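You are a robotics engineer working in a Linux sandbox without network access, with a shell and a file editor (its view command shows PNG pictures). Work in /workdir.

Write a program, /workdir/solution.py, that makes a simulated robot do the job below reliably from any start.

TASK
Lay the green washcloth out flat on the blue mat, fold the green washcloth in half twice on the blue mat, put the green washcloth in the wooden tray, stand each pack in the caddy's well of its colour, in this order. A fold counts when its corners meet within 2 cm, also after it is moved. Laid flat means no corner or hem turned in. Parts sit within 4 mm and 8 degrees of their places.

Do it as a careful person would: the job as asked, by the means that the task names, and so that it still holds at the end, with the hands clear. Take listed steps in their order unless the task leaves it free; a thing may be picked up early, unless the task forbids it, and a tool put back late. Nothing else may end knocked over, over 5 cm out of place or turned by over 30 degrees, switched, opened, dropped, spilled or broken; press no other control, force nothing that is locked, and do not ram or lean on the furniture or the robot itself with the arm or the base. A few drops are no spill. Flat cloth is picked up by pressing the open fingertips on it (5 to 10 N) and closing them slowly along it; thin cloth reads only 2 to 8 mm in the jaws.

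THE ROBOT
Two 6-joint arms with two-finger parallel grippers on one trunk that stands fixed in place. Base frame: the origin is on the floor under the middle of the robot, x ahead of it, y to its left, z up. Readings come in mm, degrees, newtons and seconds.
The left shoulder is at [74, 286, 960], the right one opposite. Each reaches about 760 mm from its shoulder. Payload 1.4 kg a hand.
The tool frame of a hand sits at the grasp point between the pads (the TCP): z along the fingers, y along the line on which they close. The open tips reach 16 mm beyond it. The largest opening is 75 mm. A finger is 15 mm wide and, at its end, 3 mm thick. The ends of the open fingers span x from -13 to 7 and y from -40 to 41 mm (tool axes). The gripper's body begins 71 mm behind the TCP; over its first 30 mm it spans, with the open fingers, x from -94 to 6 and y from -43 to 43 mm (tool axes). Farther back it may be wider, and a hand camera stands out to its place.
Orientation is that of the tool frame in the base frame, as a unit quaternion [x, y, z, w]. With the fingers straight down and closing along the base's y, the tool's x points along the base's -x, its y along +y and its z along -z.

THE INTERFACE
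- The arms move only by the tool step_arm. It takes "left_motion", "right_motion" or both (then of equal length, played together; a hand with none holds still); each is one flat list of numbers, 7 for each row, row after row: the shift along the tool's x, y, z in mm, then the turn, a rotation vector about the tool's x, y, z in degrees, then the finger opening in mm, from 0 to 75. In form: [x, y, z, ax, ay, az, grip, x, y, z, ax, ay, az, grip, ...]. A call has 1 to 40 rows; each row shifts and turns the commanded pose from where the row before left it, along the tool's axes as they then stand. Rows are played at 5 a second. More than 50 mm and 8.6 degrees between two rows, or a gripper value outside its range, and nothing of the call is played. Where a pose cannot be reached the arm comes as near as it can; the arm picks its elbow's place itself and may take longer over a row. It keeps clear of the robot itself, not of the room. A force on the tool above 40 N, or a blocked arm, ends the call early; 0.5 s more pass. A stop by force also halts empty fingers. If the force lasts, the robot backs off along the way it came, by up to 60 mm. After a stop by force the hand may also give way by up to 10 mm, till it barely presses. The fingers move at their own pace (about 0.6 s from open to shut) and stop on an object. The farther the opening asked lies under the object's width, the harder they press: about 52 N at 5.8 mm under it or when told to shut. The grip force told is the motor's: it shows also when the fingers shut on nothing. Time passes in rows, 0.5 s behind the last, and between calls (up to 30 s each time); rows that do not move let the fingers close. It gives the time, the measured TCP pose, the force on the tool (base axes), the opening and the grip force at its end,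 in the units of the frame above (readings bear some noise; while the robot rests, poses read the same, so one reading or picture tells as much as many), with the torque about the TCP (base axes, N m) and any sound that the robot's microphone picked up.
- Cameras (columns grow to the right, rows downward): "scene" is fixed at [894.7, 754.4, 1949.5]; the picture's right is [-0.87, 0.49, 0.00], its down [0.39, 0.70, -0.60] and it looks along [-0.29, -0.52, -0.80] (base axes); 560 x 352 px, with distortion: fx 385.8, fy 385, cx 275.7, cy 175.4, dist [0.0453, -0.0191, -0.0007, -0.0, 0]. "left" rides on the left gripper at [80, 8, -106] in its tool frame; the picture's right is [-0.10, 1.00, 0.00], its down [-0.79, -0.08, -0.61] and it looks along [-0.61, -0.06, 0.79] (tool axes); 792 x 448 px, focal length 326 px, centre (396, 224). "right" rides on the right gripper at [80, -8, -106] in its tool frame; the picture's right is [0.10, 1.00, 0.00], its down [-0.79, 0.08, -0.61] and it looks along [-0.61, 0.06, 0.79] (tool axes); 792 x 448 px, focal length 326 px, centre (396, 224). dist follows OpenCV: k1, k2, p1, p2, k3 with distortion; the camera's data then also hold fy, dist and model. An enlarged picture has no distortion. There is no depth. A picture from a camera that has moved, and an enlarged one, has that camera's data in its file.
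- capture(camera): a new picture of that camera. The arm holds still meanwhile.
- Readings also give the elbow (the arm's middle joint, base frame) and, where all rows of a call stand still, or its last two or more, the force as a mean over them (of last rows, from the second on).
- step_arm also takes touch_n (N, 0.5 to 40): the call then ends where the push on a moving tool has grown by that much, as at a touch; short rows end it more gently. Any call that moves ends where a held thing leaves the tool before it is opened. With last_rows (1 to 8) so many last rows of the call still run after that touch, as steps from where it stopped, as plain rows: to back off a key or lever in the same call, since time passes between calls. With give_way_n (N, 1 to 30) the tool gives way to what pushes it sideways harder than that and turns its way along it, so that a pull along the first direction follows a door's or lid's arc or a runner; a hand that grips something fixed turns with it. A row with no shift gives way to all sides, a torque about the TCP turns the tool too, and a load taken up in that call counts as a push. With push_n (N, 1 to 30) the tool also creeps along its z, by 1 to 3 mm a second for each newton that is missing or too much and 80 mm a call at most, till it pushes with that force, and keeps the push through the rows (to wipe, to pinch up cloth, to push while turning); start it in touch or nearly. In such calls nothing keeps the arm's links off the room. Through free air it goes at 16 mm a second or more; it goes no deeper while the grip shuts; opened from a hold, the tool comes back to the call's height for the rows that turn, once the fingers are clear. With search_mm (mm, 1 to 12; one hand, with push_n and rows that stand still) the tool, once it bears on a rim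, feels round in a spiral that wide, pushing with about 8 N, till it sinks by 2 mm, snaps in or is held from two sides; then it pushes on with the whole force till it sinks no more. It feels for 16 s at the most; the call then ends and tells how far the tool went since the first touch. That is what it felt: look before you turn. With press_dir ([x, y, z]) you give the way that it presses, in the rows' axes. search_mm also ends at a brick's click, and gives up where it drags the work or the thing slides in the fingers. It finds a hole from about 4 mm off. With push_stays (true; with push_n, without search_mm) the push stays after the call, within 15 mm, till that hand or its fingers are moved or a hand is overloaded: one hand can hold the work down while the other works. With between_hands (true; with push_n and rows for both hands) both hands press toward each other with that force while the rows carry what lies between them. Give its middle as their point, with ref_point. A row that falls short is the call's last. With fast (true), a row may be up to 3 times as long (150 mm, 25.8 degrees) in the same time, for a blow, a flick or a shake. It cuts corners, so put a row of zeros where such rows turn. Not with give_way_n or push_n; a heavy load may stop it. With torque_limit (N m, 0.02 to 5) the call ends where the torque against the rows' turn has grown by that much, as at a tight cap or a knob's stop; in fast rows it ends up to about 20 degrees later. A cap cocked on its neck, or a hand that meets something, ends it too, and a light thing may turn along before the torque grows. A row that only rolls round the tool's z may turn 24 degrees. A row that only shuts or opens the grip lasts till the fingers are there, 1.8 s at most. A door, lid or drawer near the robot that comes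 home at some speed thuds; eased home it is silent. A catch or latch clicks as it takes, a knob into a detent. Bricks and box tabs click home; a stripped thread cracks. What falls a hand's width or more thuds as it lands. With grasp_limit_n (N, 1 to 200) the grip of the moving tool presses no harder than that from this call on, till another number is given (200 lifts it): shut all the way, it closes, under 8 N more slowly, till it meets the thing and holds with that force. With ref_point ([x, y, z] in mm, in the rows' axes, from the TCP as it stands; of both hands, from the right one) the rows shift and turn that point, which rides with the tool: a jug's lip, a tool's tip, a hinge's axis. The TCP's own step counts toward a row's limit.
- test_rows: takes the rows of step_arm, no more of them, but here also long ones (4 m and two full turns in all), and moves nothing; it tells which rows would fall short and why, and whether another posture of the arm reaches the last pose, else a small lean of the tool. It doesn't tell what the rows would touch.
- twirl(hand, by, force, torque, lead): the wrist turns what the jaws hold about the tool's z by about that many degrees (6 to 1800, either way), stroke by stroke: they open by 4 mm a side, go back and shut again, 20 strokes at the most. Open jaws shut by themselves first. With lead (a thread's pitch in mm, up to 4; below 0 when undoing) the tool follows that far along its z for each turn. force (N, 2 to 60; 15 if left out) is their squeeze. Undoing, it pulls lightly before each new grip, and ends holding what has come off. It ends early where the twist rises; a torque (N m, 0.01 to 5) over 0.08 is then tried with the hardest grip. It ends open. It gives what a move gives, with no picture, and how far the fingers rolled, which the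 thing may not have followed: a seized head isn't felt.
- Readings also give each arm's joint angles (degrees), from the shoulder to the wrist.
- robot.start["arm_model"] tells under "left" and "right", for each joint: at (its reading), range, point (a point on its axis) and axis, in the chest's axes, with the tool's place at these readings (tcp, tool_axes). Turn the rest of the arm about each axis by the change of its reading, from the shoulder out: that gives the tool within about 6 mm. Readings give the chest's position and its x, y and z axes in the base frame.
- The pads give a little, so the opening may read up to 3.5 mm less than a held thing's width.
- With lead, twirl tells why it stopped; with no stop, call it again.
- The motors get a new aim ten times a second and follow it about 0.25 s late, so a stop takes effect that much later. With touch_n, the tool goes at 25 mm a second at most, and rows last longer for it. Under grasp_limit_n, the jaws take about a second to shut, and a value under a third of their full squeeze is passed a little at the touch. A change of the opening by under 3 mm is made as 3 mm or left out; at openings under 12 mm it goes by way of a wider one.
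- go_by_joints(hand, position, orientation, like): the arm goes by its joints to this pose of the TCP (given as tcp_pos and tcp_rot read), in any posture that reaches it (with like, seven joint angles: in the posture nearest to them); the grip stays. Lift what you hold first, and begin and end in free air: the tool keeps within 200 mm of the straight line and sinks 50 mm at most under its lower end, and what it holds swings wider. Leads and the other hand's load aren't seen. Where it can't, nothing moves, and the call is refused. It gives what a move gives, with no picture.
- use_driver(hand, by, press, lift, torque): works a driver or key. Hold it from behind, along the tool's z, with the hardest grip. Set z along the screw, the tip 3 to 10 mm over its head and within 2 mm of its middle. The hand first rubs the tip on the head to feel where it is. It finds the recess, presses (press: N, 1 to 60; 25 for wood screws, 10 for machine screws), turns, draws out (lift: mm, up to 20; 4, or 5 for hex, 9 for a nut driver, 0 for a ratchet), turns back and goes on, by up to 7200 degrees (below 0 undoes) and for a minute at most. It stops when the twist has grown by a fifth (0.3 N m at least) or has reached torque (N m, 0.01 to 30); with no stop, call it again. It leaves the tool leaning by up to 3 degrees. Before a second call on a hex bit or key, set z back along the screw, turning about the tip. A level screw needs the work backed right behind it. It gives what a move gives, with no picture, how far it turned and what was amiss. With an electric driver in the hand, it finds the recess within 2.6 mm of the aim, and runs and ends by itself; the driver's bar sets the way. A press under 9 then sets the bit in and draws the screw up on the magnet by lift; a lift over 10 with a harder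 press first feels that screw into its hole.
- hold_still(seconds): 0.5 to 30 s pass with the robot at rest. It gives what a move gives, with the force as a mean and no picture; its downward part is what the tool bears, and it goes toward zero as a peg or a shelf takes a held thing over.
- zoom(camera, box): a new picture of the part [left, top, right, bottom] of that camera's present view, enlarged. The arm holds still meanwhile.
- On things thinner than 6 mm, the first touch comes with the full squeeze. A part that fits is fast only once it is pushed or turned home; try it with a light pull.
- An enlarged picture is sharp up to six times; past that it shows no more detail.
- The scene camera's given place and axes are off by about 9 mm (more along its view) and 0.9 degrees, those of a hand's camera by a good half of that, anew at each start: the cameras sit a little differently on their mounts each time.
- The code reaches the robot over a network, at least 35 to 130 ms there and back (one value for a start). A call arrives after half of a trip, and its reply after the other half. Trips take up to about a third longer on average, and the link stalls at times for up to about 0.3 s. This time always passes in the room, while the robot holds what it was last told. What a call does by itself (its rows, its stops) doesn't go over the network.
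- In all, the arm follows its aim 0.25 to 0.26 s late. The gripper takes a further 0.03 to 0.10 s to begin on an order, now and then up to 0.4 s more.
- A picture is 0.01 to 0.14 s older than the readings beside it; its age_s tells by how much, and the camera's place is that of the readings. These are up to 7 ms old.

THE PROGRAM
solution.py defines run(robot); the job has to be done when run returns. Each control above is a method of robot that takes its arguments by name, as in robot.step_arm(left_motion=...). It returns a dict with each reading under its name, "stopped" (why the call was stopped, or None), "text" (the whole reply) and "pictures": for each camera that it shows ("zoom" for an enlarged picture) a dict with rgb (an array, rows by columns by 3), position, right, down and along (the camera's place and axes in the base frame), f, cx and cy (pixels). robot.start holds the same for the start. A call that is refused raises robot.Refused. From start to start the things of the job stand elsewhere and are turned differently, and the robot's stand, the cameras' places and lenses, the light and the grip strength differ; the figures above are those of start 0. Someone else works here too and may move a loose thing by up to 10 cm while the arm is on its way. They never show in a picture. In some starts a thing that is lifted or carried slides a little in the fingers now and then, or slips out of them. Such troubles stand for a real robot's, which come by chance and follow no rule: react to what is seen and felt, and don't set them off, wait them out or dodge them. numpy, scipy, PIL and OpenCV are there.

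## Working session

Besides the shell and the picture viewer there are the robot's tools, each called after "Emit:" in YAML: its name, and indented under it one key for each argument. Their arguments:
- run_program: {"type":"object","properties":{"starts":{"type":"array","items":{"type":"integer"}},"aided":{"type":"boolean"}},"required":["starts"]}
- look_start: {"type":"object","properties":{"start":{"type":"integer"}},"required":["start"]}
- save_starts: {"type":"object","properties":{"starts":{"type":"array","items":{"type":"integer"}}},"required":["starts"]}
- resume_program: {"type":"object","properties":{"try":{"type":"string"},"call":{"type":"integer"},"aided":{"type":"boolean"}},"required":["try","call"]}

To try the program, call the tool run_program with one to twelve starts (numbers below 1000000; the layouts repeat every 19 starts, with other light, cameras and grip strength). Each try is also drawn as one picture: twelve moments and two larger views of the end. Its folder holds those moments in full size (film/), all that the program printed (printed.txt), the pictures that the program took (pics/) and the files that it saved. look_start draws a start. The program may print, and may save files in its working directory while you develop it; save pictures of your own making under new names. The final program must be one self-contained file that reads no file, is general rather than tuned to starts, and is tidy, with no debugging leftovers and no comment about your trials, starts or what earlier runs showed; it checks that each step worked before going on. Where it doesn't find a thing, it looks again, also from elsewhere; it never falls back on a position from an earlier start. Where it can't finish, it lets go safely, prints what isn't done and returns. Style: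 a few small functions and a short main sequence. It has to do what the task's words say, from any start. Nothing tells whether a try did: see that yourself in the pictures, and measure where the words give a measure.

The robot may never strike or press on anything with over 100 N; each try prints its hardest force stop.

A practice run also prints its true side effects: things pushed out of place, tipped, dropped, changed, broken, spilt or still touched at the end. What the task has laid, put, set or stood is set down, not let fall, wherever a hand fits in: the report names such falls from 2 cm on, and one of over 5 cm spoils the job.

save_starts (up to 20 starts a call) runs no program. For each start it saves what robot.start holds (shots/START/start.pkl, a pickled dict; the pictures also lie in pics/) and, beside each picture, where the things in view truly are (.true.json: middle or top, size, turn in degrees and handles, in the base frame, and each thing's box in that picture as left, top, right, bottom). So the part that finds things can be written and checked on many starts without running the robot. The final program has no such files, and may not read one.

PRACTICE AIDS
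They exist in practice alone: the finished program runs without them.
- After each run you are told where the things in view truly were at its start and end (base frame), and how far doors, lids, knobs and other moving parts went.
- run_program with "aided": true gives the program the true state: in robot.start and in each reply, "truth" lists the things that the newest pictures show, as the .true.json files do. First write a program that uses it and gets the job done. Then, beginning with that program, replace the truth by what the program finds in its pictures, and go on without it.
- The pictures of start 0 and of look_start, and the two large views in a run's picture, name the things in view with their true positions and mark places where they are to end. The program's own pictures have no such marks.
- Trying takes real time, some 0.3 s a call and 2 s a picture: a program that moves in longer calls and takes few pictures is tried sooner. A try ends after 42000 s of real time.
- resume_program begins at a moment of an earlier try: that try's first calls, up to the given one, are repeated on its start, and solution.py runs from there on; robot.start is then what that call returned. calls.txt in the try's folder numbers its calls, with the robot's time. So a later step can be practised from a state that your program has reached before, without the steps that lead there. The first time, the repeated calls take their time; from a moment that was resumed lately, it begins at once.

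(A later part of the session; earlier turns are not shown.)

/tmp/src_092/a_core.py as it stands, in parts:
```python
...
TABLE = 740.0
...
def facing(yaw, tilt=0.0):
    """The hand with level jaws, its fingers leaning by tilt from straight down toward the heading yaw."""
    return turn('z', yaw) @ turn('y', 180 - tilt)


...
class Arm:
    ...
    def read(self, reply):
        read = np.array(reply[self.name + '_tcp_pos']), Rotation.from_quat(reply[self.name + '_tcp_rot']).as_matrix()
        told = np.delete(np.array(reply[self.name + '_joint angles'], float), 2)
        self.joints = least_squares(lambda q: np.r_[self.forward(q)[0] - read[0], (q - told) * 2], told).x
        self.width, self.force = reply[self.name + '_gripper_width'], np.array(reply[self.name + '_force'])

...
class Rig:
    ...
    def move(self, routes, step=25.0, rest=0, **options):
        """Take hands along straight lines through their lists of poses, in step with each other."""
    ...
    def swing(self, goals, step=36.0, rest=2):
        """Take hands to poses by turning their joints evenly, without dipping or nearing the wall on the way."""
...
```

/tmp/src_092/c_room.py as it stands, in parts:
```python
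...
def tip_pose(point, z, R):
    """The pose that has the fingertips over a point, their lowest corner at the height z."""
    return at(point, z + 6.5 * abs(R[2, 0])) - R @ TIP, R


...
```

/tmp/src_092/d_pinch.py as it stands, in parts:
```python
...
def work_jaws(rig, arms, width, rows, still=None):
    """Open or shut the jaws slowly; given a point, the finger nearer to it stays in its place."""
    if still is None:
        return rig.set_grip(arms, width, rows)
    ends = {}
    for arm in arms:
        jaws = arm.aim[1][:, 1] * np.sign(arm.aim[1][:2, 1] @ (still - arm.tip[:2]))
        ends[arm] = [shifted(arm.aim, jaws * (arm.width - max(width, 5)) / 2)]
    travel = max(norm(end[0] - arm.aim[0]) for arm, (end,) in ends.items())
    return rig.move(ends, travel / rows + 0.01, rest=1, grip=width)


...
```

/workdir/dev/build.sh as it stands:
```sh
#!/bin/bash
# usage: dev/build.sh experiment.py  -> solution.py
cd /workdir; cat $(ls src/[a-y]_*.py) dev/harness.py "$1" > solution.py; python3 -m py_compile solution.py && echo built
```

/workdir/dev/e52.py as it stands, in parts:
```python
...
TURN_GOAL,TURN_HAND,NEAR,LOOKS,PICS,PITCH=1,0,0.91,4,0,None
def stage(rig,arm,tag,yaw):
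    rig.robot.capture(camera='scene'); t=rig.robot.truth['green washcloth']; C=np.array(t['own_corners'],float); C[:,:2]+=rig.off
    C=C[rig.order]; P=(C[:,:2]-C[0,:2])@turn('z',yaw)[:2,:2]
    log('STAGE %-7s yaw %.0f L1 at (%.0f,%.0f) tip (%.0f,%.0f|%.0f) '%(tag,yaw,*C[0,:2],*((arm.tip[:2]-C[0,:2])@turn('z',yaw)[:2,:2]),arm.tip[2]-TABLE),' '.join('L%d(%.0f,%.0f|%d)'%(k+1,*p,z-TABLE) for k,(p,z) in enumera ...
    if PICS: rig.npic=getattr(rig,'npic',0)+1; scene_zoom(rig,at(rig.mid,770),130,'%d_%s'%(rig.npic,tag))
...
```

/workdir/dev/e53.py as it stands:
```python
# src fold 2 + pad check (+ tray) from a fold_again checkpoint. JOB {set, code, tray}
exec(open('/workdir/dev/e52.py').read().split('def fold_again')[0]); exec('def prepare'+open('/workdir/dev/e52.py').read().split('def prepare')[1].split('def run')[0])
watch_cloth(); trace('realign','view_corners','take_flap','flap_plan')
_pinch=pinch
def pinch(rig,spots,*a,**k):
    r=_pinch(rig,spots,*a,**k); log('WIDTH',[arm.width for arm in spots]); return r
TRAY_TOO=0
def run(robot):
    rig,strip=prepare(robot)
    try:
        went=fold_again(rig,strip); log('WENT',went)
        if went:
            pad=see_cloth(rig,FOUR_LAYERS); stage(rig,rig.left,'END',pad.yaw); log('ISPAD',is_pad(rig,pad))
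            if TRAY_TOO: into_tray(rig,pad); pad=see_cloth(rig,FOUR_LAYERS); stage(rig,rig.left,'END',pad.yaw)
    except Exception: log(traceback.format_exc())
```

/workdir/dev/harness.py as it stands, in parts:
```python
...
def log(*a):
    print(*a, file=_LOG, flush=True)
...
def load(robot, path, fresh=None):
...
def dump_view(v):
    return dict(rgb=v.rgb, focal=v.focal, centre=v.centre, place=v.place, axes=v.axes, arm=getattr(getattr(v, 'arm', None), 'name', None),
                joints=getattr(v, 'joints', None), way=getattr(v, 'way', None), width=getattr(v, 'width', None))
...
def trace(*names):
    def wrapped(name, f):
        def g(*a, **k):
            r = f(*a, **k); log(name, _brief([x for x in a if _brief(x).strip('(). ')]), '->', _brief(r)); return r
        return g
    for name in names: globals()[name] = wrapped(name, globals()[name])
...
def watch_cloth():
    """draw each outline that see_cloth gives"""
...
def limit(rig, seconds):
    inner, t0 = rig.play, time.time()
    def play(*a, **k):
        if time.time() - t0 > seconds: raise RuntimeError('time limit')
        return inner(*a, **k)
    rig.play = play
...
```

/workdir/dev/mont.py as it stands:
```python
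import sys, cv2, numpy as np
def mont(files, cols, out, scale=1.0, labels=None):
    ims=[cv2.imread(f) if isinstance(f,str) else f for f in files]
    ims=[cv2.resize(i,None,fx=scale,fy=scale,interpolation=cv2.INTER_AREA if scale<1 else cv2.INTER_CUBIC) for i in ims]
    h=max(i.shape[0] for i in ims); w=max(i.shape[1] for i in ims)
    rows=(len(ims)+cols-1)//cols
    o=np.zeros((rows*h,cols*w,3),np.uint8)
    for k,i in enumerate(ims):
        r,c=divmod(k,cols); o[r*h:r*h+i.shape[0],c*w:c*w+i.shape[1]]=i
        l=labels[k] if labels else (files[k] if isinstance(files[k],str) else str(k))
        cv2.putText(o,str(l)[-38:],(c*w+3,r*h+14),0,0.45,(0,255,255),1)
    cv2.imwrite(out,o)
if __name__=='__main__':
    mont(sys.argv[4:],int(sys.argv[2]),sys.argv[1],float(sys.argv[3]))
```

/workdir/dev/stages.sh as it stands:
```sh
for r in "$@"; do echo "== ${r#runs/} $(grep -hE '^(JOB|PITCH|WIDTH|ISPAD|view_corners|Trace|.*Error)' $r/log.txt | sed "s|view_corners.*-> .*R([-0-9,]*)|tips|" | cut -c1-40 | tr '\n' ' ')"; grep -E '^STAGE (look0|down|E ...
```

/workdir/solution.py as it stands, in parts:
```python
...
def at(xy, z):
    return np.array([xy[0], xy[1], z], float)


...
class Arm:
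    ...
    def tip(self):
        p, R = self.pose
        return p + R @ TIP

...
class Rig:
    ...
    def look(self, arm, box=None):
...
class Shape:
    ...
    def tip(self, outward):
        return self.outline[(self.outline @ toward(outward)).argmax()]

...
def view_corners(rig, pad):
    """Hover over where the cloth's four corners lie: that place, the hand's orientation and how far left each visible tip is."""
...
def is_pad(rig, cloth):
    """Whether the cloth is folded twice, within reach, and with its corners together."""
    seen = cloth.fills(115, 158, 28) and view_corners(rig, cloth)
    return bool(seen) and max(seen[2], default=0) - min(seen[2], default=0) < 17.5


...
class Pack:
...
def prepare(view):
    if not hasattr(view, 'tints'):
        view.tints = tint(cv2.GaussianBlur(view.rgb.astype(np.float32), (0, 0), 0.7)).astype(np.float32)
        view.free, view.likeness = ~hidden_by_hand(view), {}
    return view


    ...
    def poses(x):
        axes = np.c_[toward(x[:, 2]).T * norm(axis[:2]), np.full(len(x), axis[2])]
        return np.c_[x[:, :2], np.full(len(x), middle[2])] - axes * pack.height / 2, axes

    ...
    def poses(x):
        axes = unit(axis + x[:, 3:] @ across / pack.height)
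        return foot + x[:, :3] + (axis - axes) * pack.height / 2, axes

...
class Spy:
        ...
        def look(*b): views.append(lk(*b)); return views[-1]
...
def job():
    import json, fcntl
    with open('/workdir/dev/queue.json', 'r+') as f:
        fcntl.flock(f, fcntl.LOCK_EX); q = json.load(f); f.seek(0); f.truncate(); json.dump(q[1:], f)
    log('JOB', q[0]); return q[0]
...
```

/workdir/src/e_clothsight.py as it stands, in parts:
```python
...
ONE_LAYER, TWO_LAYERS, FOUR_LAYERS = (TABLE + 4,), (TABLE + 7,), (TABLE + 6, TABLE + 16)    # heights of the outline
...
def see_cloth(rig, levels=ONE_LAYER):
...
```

```bash
cd /workdir && ls runs/101_start27/pics | tr '\n' ' '; grep -E 'realign|flap_plan' runs/10[1-4]*/log.txt | sed 's/S(.*u 0)//' | cut -c1-170; python3 dev/mont.py /tmp/m.png 2 0.9 $(for r in runs/10[1-4]*; do ls $r/pics/*zoom*.png | tail -1; done)
```

```text
134_left.json 134_left.png 135_scene.json 135_scene.png 136_scene.json 136_scene.png 138_left.json 138_left.png 146_left.json 146_left.png 148_left.json 148_left.png 154_scene.json 154_scene.png 156_left.json 156_left.png 158_left.json 158_left.png 159_scene.json 159_scene.png 161_zoom.json 161_zoom.png runs/101_start27/log.txt:flap_plan ([365.8, -111.4] [364.4, 144.7]) -> (28.06 left ([399.7, -94.2] R(0,22)) ([405.5, 111.9] R(0,55)))
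runs/101_start27/log.txt:realign ( [365.8, -111.4] 100) -> [-2.4, -2.8, 1.2]
runs/101_start27/log.txt:realign ( [364.4, 144.7] 100 [0.0, 0.0, 0.0]) -> [0.0, -6.8, -1.1]
runs/101_start27/log.txt:realign ( [364.4, 144.7] 100 [0.0, -6.8, -1.1]) -> [-0.2, -7.2, -1.1]
runs/102_start27/log.txt:flap_plan ([365.8, -111.4] [364.4, 144.7]) -> (28.06 left ([399.7, -94.2] R(0,22)) ([405.5, 111.9] R(0,55)))
runs/102_start27/log.txt:realign ( [365.8, -111.4] 100) -> [-1.1, -3.9, 1.4]
runs/102_start27/log.txt:realign ( [364.4, 144.7] 100 [0.0, 0.0, 0.0]) -> [-1.1, -9.8, -0.6]
runs/102_start27/log.txt:realign ( [364.4, 144.7] 100 [-1.1, -9.8, -0.6]) -> [-1.3, -10.1, -0.8]
runs/103_start27/log.txt:flap_plan ([365.8, -111.4] [364.4, 144.7]) -> (28.06 left ([399.7, -94.2] R(0,22)) ([405.5, 111.9] R(0,55)))
runs/103_start27/log.txt:realign ( [365.8, -111.4] 100) -> [-2.4, -2.6, 1.2]
runs/103_start27/log.txt:realign ( [364.4, 144.7] 100 [0.0, 0.0, 0.0]) -> [-2.4, -12.5, 0.0]
runs/103_start27/log.txt:realign ( [364.4, 144.7] 100 [-2.4, -12.5, 0.0]) -> [-2.8, -13.1, 0.4]
runs/104_start27/log.txt:flap_plan ([365.8, -111.4] [364.4, 144.7]) -> (28.06 left ([399.7, -94.2] R(0,22)) ([405.5, 111.9] R(0,55)))
runs/104_start27/log.txt:realign ( [365.8, -111.4] 100) -> [-1.1, -3.9, 1.4]
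runs/104_start27/log.txt:realign ( [364.4, 144.7] 100 [0.0, 0.0, 0.0]) -> [-1.3, -9.2, -0.9]
runs/104_start27/log.txt:realign ( [364.4, 144.7] 100 [-1.3, -9.2, -0.9]) -> [-1.3, -9.6, -0.8]
```

View /tmp/m.png

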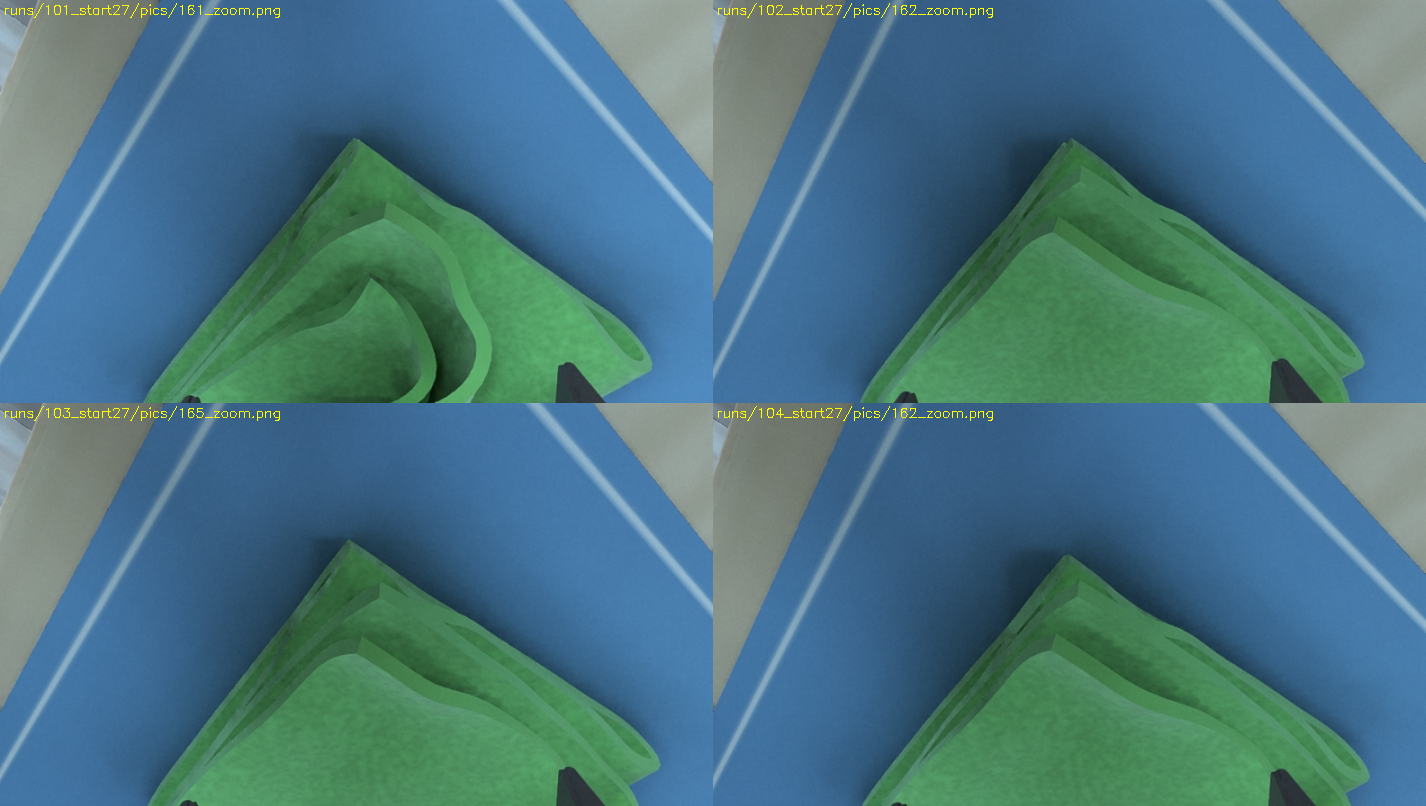

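```bash
cd /workdir && tail -14 runs/101_start27/calls.txt | cut -c1-150; grep -E '^  #' runs/101_start27/log.txt | tail -14 | cut -c1-130; cat dev/e47.py | head -30
```

```text
122 215.6 s step_arm
123 215.6 s capture
124 216.8 s step_arm
125 218.2 s step_arm
126 219.9 s step_arm
127 222.5 s step_arm
128 222.5 s capture
129 230.5 s step_arm
130 230.6 s capture
131 232.6 s step_arm
132 232.7 s capture
133 232.8 s capture
134 237.4 s step_arm
135 237.5 s zoom
  #121 t=215.6 rt=5.9 step_arm 4  l:[395.1, 115.5, 792.5] F[0.0, -0.3, 0.0] w6.7
  #122 t=215.6 rt=0.7 capture  {'camera': 'left'}
  #123 t=216.8 rt=4.6 step_arm 3  l:[395.1, 119.8, 771.3] F[0.2, -0.2, 1.1] w7.0
  #124 t=218.2 rt=5.6 step_arm 4  l:[394.8, 116.1, 773.6] F[-1.0, 0.4, 0.7] w7.0
  #125 t=219.9 rt=6.5 step_arm 6  l:[394.3, 105.9, 785.3] F[-0.6, 0.5, 0.6] w35.8
  #126 t=222.5 rt=5.3 step_arm 10  l:[379.8, 129.4, 866.3] F[-1.5, -0.4, -1.0] w35.8
  #127 t=222.5 rt=0.6 capture  {'camera': 'scene'}
  #128 t=230.5 rt=4.3 step_arm 36  l:[400.5, 49.7, 897.9] F[-0.1, 0.1, -0.5] w0.0 r:[304.1, -377.1, 999.5] F[-1.0, 0.8, -1.7] w40.
  #129 t=230.5 rt=0.5 capture  {'camera': 'left'}
  #130 t=232.6 rt=1.0 step_arm 5  l:[400.6, 49.9, 897.8] F[-0.9, 0.0, -0.3] w74.6
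  #131 t=232.6 rt=0.5 capture  {'camera': 'left'}
  #132 t=232.6 rt=0.4 capture  {'camera': 'scene'}
  #133 t=237.4 rt=2.5 step_arm 20  l:[380.0, 124.5, 835.7] F[-0.5, -1.4, 0.4] w74.6
  #134 t=237.4 rt=0.5 zoom  {'camera': 'left', 'box': [214, 0, 560, 196]}
# packs only, from any moment (calibrates anew)
def anew(robot):
    s=Spy(robot); s.start=dict(robot.start); s.start['pictures']={c:s.capture(camera=c)['pictures'][c] for c in ('scene','left','right')}
    rig=Rig(s); limit(rig,900)
    for a in rig.arms: a.stopped=True
    return rig
exec(open('/workdir/dev/e15.py').read().replace("trace('grasp_pack','into_well','next_move')","trace('move_pack','push_clear','grasp_pack')").replace("; pickle.dump(DUMP,open('held.pkl','wb'))","; DUMP.clear()").replace("rig=start(robot)","rig=anew(robot)"))
```

```bash
cd /workdir && cat > dev/e54.py <<'E'
# smoothing strokes on a pad with a curled hem
exec(open('/workdir/dev/e52.py').read().split('def fold_again')[0])
def run(robot):
    rig,more=load(robot,'/workdir/runs/092_start27/ck_fold_again1.pkl',fresh=127); limit(rig,300); rig.scene=robot.capture(camera='scene')['pictures']['scene']
    global PICS; PICS=1; rig.mid=np.array([400,100.]); arm=rig.left
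    rig.robot.capture(camera='scene'); C=np.array(rig.robot.truth['green washcloth']['own_corners'],float); rig.order=[1,0,3,2]
    def show(tag): stage(rig,arm,tag,0); log('TOP',rig.robot.truth['green washcloth']['top_z']-TABLE)
    show('before'); corner=np.array([364,137.]); R=facing(0,6); arm.grip=0.0
    for z in (36,29,23):
        a,b=corner+[38,-70],corner+[38,12]
        rig.swing({arm:tip_pose(a,TABLE+75,R)}); rig.move({arm:[tip_pose(a,TABLE+z,R),tip_pose(b,TABLE+z,R),tip_pose(b+[0,40],TABLE+110,R)]},15,rest=1); show('z%d'%z)
E
dev/build.sh dev/e54.py
```

```text
built
```

Emit:
resume_program:
  try: "runs/101_start27"
  call: 127
  aided: true

```text
start 27: the program ran to its end; ended at 243 s after 17 calls; force stops 0; side effects: none; picture: runs/105_start27/film.png
truly, at the start (base frame, mm): green washcloth middle [438.0, 342.0, 754.0], its own corners [[512.0, 321.0, 749.0], [491.0, 260.0, 745.0], [349.0, 223.0, 743.0], [360.0, 471.0, 744.0]], 52% lying open; blue mat top [528.0, 0.0, 741.0], turned -90.0 degrees; towel basket top [759.0, 311.0, 745.0], turned -116.0 degrees; baby shampoo bottle middle [339.0, -211.0, 795.0], turned -20.0 degrees; hair rinse bottle middle [446.0, -381.0, 790.0], turned -113.0 degrees; curl spray can middle [464.0, -273.0, 792.0], turned -147.0 degrees; hair butter jar middle [383.0, -380.0, 767.0], turned -8.0 degrees; scalp oil bottle middle [356.0, -489.0, 775.0], turned 51.0 degrees; hair foam bottle middle [363.0, -299.0, 782.0], turned 100.0 degrees; white hair wash caddy middle [588.0, -310.0, 755.0], turned -90.0 degrees
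truly, at the end (base frame, mm): green washcloth middle [431.0, 85.0, 755.0], its own corners [[376.0, 161.0, 750.0], [377.0, 156.0, 745.0], [397.0, 138.0, 762.0], [386.0, 158.0, 765.0]], 28% lying open; blue mat top [528.0, 0.0, 741.0], turned -90.0 degrees; towel basket top [759.0, 311.0, 745.0], turned -116.0 degrees; baby shampoo bottle middle [339.0, -211.0, 795.0], turned -20.0 degrees; hair rinse bottle middle [446.0, -381.0, 790.0], turned -113.0 degrees; curl spray can middle [464.0, -273.0, 792.0], turned -147.0 degrees; hair butter jar middle [383.0, -380.0, 767.0], turned -8.0 degrees; scalp oil bottle middle [356.0, -489.0, 775.0], turned 51.0 degrees; hair foam bottle middle [363.0, -299.0, 782.0], turned 100.0 degrees; white hair wash caddy middle [588.0, -310.0, 755.0], turned -90.0 degrees; wooden tray middle [759.0, 311.0, 760.0], turned -116.0 degrees
```

```bash
cd /workdir && grep -E '^(STAGE|TOP|Trace)' runs/105*/log.txt; python3 dev/mont.py /tmp/m.png 2 1 runs/105*/z_*.png
```

```text
STAGE before  yaw 0 L1 at (364,132) tip (24,-15|113)  L2(-1,4|9) L3(8,2|26) L4(20,-19|22) sp 31
TOP 48.0
STAGE z36     yaw 0 L1 at (364,132) tip (39,57|111)  L2(-1,4|9) L3(8,2|26) L4(20,-18|22) sp 30
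TOP 48.0
STAGE z29     yaw 0 L1 at (364,132) tip (40,58|110)  L2(-1,4|9) L3(8,2|26) L4(21,-18|22) sp 31
TOP 47.0
STAGE z23     yaw 0 L1 at (371,152) tip (32,38|112)  L2(-1,5|10) L3(9,2|25) L4(20,-18|22) sp 31
TOP 46.0
```

View /tmp/m.png

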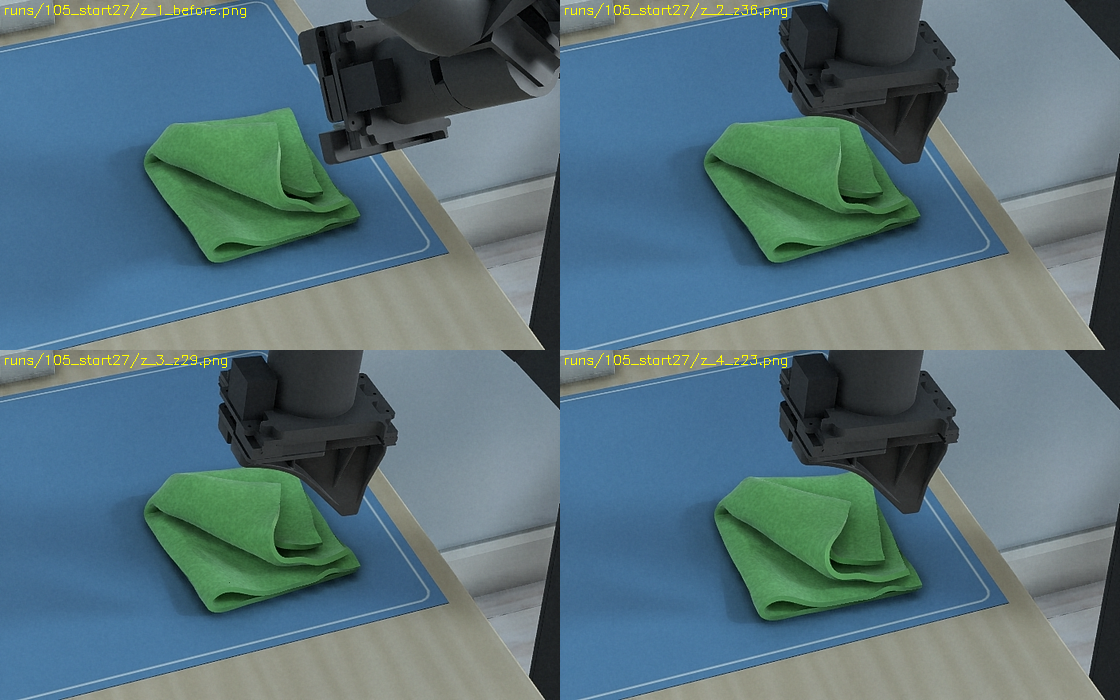

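```bash
cd /workdir
python3 dev/mont.py /tmp/m.png 3 0.85 runs/098*/z_[1-9]*.png
```

```text
(no output)
```

View /tmp/m.png

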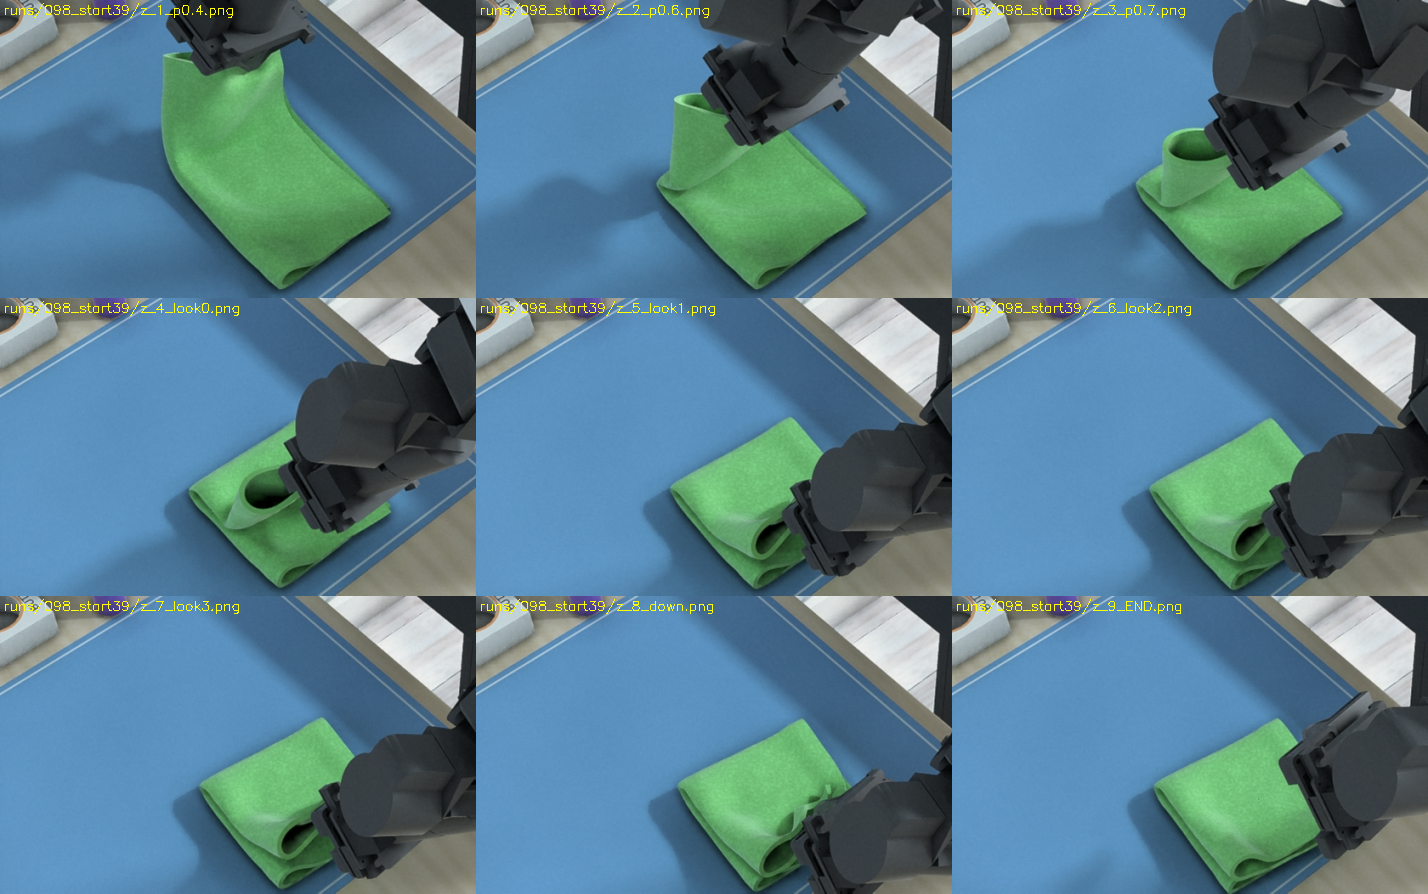

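```bash
cd /workdir && python3 - <<'E'
s=open('src/d_pinch.py').read()
s=s.replace("""        jaws = arm.aim[1][:, 1] * np.sign(arm.aim[1][:2, 1] @ (still - arm.tip[:2]))
""","""        jaws = at(arm.aim[1][:, 1], 0) * np.sign(arm.aim[1][:2, 1] @ (still - arm.tip[:2]))
""")
open('src/d_pinch.py','w').write(s)
s=open('dev/e53.py').read()
s=s.replace("""    rig,strip=prepare(robot)
""","""    rig,strip=prepare(robot)
    if PICS:
        move=rig.move
        def split(routes,*a,**k):
            (arm,poses),=routes.items()
            for part in ([poses[:5],poses[5:6],poses[6:7],poses[7:]] if len(poses)==8 else [poses]):
                r=move({arm:part},*a,**k)
                if arm.grip==0 and arm.tip[1]>strip.centre[1]-40: stage(rig,arm,'mv',strip.yaw)
            return r
        rig.move=split
""").replace("TRAY_TOO=0","""TRAY_TOO=0
def patch(name,*pairs):
    src=open('/workdir/solution.py').read(); i=src.index('def %s('%name); src=src[i:src.index('\\n\\n\\n',i)]
    for a,b in pairs: assert a in src,a; src=src.replace(a,b)
    exec(src,globals())""").replace("log('ISPAD',is_pad(rig,pad))","log('ISPAD',is_pad(rig,pad),rig.robot.truth['green washcloth']['top_z']-TABLE); rig.look(rig.left)").replace("if went:","if went:\n            rig.__dict__.pop('move',0)")
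open('dev/e53.py','w').write(s)
import json
early="patch('fold_again',('(start, last), part)','(start, last), min(1,part/0.6))'))"
json.dump([{'set':{'PICS':1},'code':early},{'set':{'PICS':1},'code':early}],open('/workdir/dev/queue.json','w'))
E
dev/build.sh dev/e53.py
```

```text
built
```

Emit:
resume_program:
  try: "runs/092_start27"
  call: 110
  aided: true

```text
start 27: the program ran to its end; ended at 219 s after 12 calls; force stops 0; side effects: none; picture: runs/106_start27/film.png
truly, at the start (base frame, mm): green washcloth middle [438.0, 342.0, 754.0], its own corners [[512.0, 321.0, 749.0], [491.0, 260.0, 745.0], [349.0, 223.0, 743.0], [360.0, 471.0, 744.0]], 52% lying open; blue mat top [528.0, 0.0, 741.0], turned -90.0 degrees; towel basket top [759.0, 311.0, 745.0], turned -116.0 degrees; baby shampoo bottle middle [339.0, -211.0, 795.0], turned -20.0 degrees; hair rinse bottle middle [446.0, -381.0, 790.0], turned -113.0 degrees; curl spray can middle [464.0, -273.0, 792.0], turned -147.0 degrees; hair butter jar middle [383.0, -380.0, 767.0], turned -8.0 degrees; scalp oil bottle middle [356.0, -489.0, 775.0], turned 51.0 degrees; hair foam bottle middle [363.0, -299.0, 782.0], turned 100.0 degrees; white hair wash caddy middle [588.0, -310.0, 755.0], turned -90.0 degrees
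truly, at the end (base frame, mm): green washcloth middle [436.0, 13.0, 748.0], its own corners [[367.0, 137.0, 751.0], [368.0, 134.0, 746.0], [385.0, -121.0, 744.0], [381.0, -115.0, 749.0]], 50% lying open; blue mat top [528.0, 0.0, 741.0], turned -90.0 degrees; towel basket top [759.0, 311.0, 745.0], turned -116.0 degrees; baby shampoo bottle middle [339.0, -211.0, 795.0], turned -20.0 degrees; hair rinse bottle middle [446.0, -381.0, 790.0], turned -113.0 degrees; curl spray can middle [464.0, -273.0, 792.0], turned -147.0 degrees; hair butter jar middle [383.0, -380.0, 767.0], turned -8.0 degrees; scalp oil bottle middle [356.0, -489.0, 775.0], turned 51.0 degrees; hair foam bottle middle [363.0, -299.0, 782.0], turned 100.0 degrees; white hair wash caddy middle [588.0, -310.0, 755.0], turned -90.0 degrees; yellow toddler t-shirt middle [547.0, 641.0, 760.0], its own corners (two of the hem, then the upper outer ends) [[502.0, 663.0, 741.0], [534.0, 659.0, 742.0], [485.0, 672.0, 743.0], [577.0, 588.0, 741.0]], the middle of its top edge [554.0, 711.0, 742.0], 28% lying open
```

Emit:
resume_program:
  try: "runs/092_start39"
  call: 111
  aided: true

```text
start 39: the program ran to its end; ended at 245 s after 42 calls; force stops 0; side effects: none; picture: runs/107_start39/film.png
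truly, at the start (base frame, mm): green washcloth middle [315.0, 285.0, 755.0], its own corners [[396.0, 279.0, 746.0], [376.0, 213.0, 746.0], [237.0, 152.0, 743.0], [226.0, 402.0, 743.0]], 51% lying open; blue mat top [428.0, -50.0, 741.0], turned -90.0 degrees; towel basket top [619.0, 265.0, 745.0], turned -101.0 degrees; baby shampoo bottle middle [342.0, -408.0, 795.0], turned 54.0 degrees; hair rinse bottle middle [486.0, -530.0, 790.0], turned -167.0 degrees; curl spray can middle [360.0, -256.0, 792.0], turned 46.0 degrees; hair butter jar middle [401.0, -521.0, 767.0], turned -141.0 degrees; scalp oil bottle middle [380.0, -339.0, 775.0], turned 165.0 degrees; hair foam bottle middle [241.0, -537.0, 782.0], turned -132.0 degrees; white hair wash caddy middle [488.0, -360.0, 755.0], turned -90.0 degrees
truly, at the end (base frame, mm): green washcloth middle [379.0, 42.0, 754.0], its own corners [[316.0, 103.0, 749.0], [310.0, 95.0, 744.0], [321.0, 99.0, 763.0], [318.0, 104.0, 758.0]], 26% lying open; blue mat top [428.0, -50.0, 741.0], turned -90.0 degrees; towel basket top [619.0, 265.0, 745.0], turned -101.0 degrees; baby shampoo bottle middle [342.0, -408.0, 795.0], turned 54.0 degrees; hair rinse bottle middle [486.0, -530.0, 790.0], turned -167.0 degrees; curl spray can middle [360.0, -256.0, 792.0], turned 46.0 degrees; hair butter jar middle [401.0, -521.0, 767.0], turned -141.0 degrees; scalp oil bottle middle [380.0, -339.0, 775.0], turned 165.0 degrees; hair foam bottle middle [241.0, -537.0, 782.0], turned -132.0 degrees; white hair wash caddy middle [488.0, -360.0, 755.0], turned -90.0 degrees; wooden tray middle [619.0, 265.0, 760.0], turned -101.0 degrees
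```

```bash
cd /workdir && dev/stages.sh runs/10[67]*; grep STAGE runs/107*/log.txt; python3 dev/mont.py /tmp/m.png 4 0.7 runs/106*/z_[1-4]_*.png runs/107*/z_[1-4]_*.png  runs/106*/z_[56]_*.png runs/107*/z_[56]_*.png
```

```text
== 106_start27 JOB {'set': {'PICS': 1}, 'code': "patch( WIDTH [5.1] 
== 107_start39 JOB {'set': {'PICS': 1}, 'code': "patch( WIDTH [8.8] tips [-8.0, 2.3, 0.9, -7.5]) ISPAD True 43.0 
END     yaw 1 L1 at (321,98) tip (44,-68|126)  L2(6,8|9) L3(8,9|18) L4(11,4|23) sp 12
STAGE mv      yaw -3 L1 at (326,107) tip (44,-120|93)  L2(6,6|8) L3(16,-120|105) L4(21,-123|97) sp 130
STAGE mv      yaw -3 L1 at (326,107) tip (44,-91|86)  L2(6,6|8) L3(15,-92|96) L4(20,-94|89) sp 101
STAGE mv      yaw -3 L1 at (326,107) tip (46,-65|75)  L2(6,6|8) L3(17,-65|85) L4(22,-68|77) sp 76
STAGE mv      yaw -3 L1 at (326,107) tip (46,-44|57)  L2(6,6|8) L3(16,-45|67) L4(21,-48|60) sp 56
STAGE mv      yaw -3 L1 at (326,108) tip (44,-27|35)  L2(5,6|8) L3(13,-28|44) L4(18,-31|37) sp 40
STAGE mv      yaw -3 L1 at (327,105) tip (47,-23|21)  L2(6,6|10) L3(15,-25|31) L4(21,-28|24) sp 37
STAGE END     yaw 1 L1 at (321,98) tip (44,-68|126)  L2(6,8|9) L3(8,9|18) L4(11,4|23) sp 12[ WARN:0@0.008] global loadsave.cpp:275 findDecoder imread_('runs/106*/z_[1-4]_*.png'): can't open/read file: check file path/integrity
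[ WARN:0@0.025] global loadsave.cpp:275 findDecoder imread_('runs/106*/z_[56]_*.png'): can't open/read file: check file path/integrity
Traceback (most recent call last):
  File "/workdir/dev/mont.py", line 14, in <module>
    mont(sys.argv[4:],int(sys.argv[2]),sys.argv[1],float(sys.argv[3]))
    ~~~~^^^^^^^^^^^^^^^^^^^^^^^^^^^^^^^^^^^^^^^^^^^^^^^^^^^^^^^^^^^^^^
  File "/workdir/dev/mont.py", line 4, in mont
    ims=[cv2.resize(i,None,fx=scale,fy=scale,interpolation=cv2.INTER_AREA if scale<1 else cv2.INTER_CUBIC) for i in ims]
         ~~~~~~~~~~^^^^^^^^^^^^^^^^^^^^^^^^^^^^^^^^^^^^^^^^^^^^^^^^^^^^^^^^^^^^^^^^^^^^^^^^^^^^^^^^^^^^^^^
cv2.error: OpenCV(4.12.0) /io/opencv/modules/imgproc/src/resize.cpp:4208: error: (-215:Assertion failed) !ssize.empty() in function 'resize'
```

View /tmp/m.png

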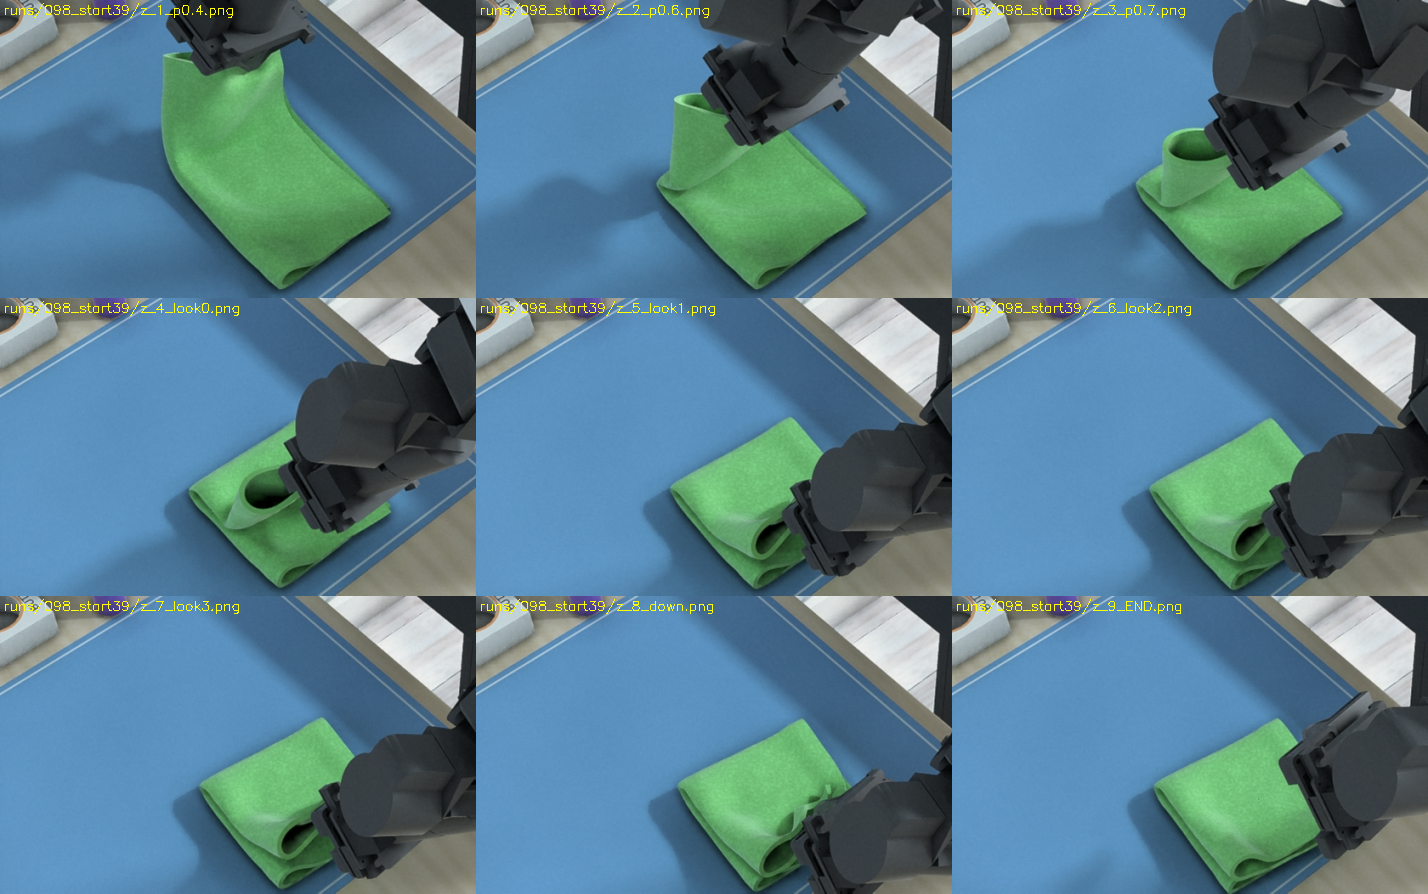

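```bash
cd /workdir && python3 dev/mont.py /tmp/m.png 4 0.75 runs/107*/z_[1-7]_*.png runs/107*/t_01.png
```

```text
(no output)
```

View /tmp/m.png

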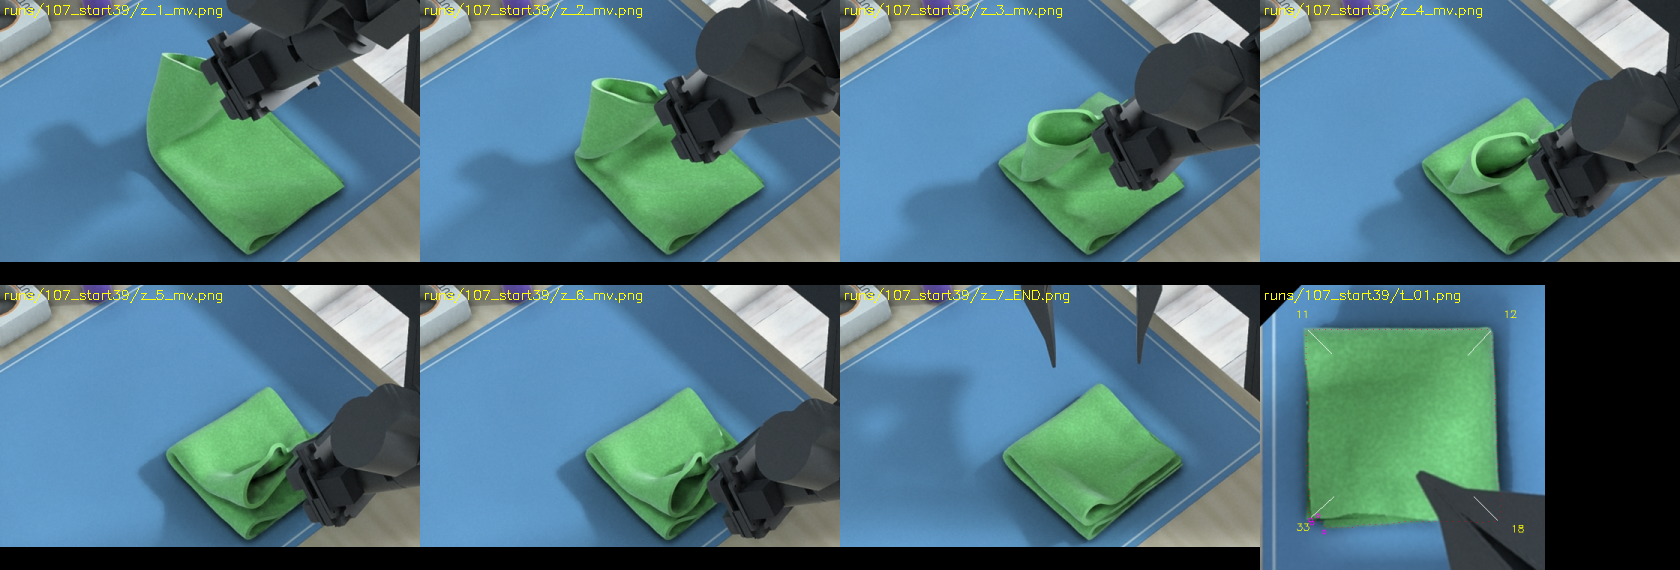

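```bash
cd /workdir && cat > dev/e54.py <<'E'
# hover picture of a dog-eared pad
watch_cloth(); trace('realign')
def run(robot):
    rig,more=load(robot,'/workdir/runs/092_start27/ck_fold_again1.pkl',fresh=127); limit(rig,300)
    pad=see_cloth(rig,FOUR_LAYERS); view_corners(rig,pad); v=rig.look(rig.left); pickle.dump((pad.__dict__,dump_view(v)),open('hover.pkl','wb'))
E
dev/build.sh dev/e54.py; cat dev/e45.py dev/e46.py
```

```text
built
# cycles with recovery and the corner data set
exec(open('/workdir/dev/e40.py').read()); trace('pinch_top','spread_out','take_pad','take_flap')
_pinch=pinch
def pinch(rig,spots,*a,**k):
    w={arm:arm.grip for arm in spots}; r=_pinch(rig,spots,*a,**k); log('PINCH',[(arm.name[0],w[arm],arm.width) for arm in spots]); return r
# cycles: lay flat, then make a mess of a JOB-given kind
exec(open('/workdir/dev/e45.py').read()); trace('stretch','hang_up')
def scramble(rig,cloth,rng):
    for _ in range(20):
        arm=rig.arms[rng.integers(2)]; p=cloth.centre+rng.uniform(-105,105,2); R=hand_poses(arm,p,PINCH_HEIGHTS,arm.bearing(p),cloth_blocks(rig),56,45,180)
        if R: break
    R=R[0][1]; hover(rig,{arm:(p,R)},56); pinch(rig,{arm:(p,R)}); q=flat_place(rig)+rng.uniform(-40,40,2)
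    rig.move({arm:[tip_pose(q,TABLE+260,R),tip_pose(q+rng.uniform(-60,60,2),TABLE+35,R)]}); let_go(rig,[arm])
def run(robot):
    rig=start(robot); J.update(job()); limit(rig,J['limit']+300); t0=time.time(); rng=np.random.default_rng(J.get('seed',0))
    try:
        views=calibrate(rig); find_wall(rig,views); T=rig.robot.truth
        rig.off=rig.mat[:2]-np.array(T['blue mat']['top'][:2]); see_tray(rig,views); log('MAT',rig.mat,'TRAY',_brief(rig.tray))
        cloth=lay_flat(rig)
        for kind in J['kinds']:
            if time.time()-t0>J['limit']: break
            log('CYCLE',kind)
            if kind=='heap': scramble(rig,cloth,rng)
            elif fold_once(rig,cloth) and kind=='pad':
                for _ in range(3):
                    if fold_again(rig,see_cloth(rig,TWO_LAYERS)): break
            cloth=lay_flat(rig)
        stand_down(rig); print('done')
    except Exception as e:
        log(traceback.format_exc()); print('EXC',e)
```

Emit:
resume_program:
  try: "runs/101_start27"
  call: 127
  aided: true

```text
start 27: the program ran to its end; ended at 239 s after 10 calls; force stops 0; side effects: none; picture: runs/108_start27/film.png
truly, at the start (base frame, mm): green washcloth middle [438.0, 342.0, 754.0], its own corners [[512.0, 321.0, 749.0], [491.0, 260.0, 745.0], [349.0, 223.0, 743.0], [360.0, 471.0, 744.0]], 52% lying open; blue mat top [528.0, 0.0, 741.0], turned -90.0 degrees; towel basket top [759.0, 311.0, 745.0], turned -116.0 degrees; baby shampoo bottle middle [339.0, -211.0, 795.0], turned -20.0 degrees; hair rinse bottle middle [446.0, -381.0, 790.0], turned -113.0 degrees; curl spray can middle [464.0, -273.0, 792.0], turned -147.0 degrees; hair butter jar middle [383.0, -380.0, 767.0], turned -8.0 degrees; scalp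 oil bottle middle [356.0, -489.0, 775.0], turned 51.0 degrees; hair foam bottle middle [363.0, -299.0, 782.0], turned 100.0 degrees; white hair wash caddy middle [588.0, -310.0, 755.0], turned -90.0 degrees
truly, at the end (base frame, mm): green washcloth middle [431.0, 70.0, 755.0], its own corners [[369.0, 140.0, 749.0], [370.0, 136.0, 744.0], [390.0, 117.0, 762.0], [378.0, 138.0, 766.0]], 28% lying open; blue mat top [528.0, 0.0, 741.0], turned -90.0 degrees; towel basket top [759.0, 311.0, 745.0], turned -116.0 degrees; baby shampoo bottle middle [339.0, -211.0, 795.0], turned -20.0 degrees; hair rinse bottle middle [446.0, -381.0, 790.0], turned -113.0 degrees; curl spray can middle [464.0, -273.0, 792.0], turned -147.0 degrees; hair butter jar middle [383.0, -380.0, 767.0], turned -8.0 degrees; scalp oil bottle middle [356.0, -489.0, 775.0], turned 51.0 degrees; hair foam bottle middle [363.0, -299.0, 782.0], turned 100.0 degrees; white hair wash caddy middle [588.0, -310.0, 755.0], turned -90.0 degrees; wooden tray middle [759.0, 311.0, 760.0], turned -116.0 degrees
```

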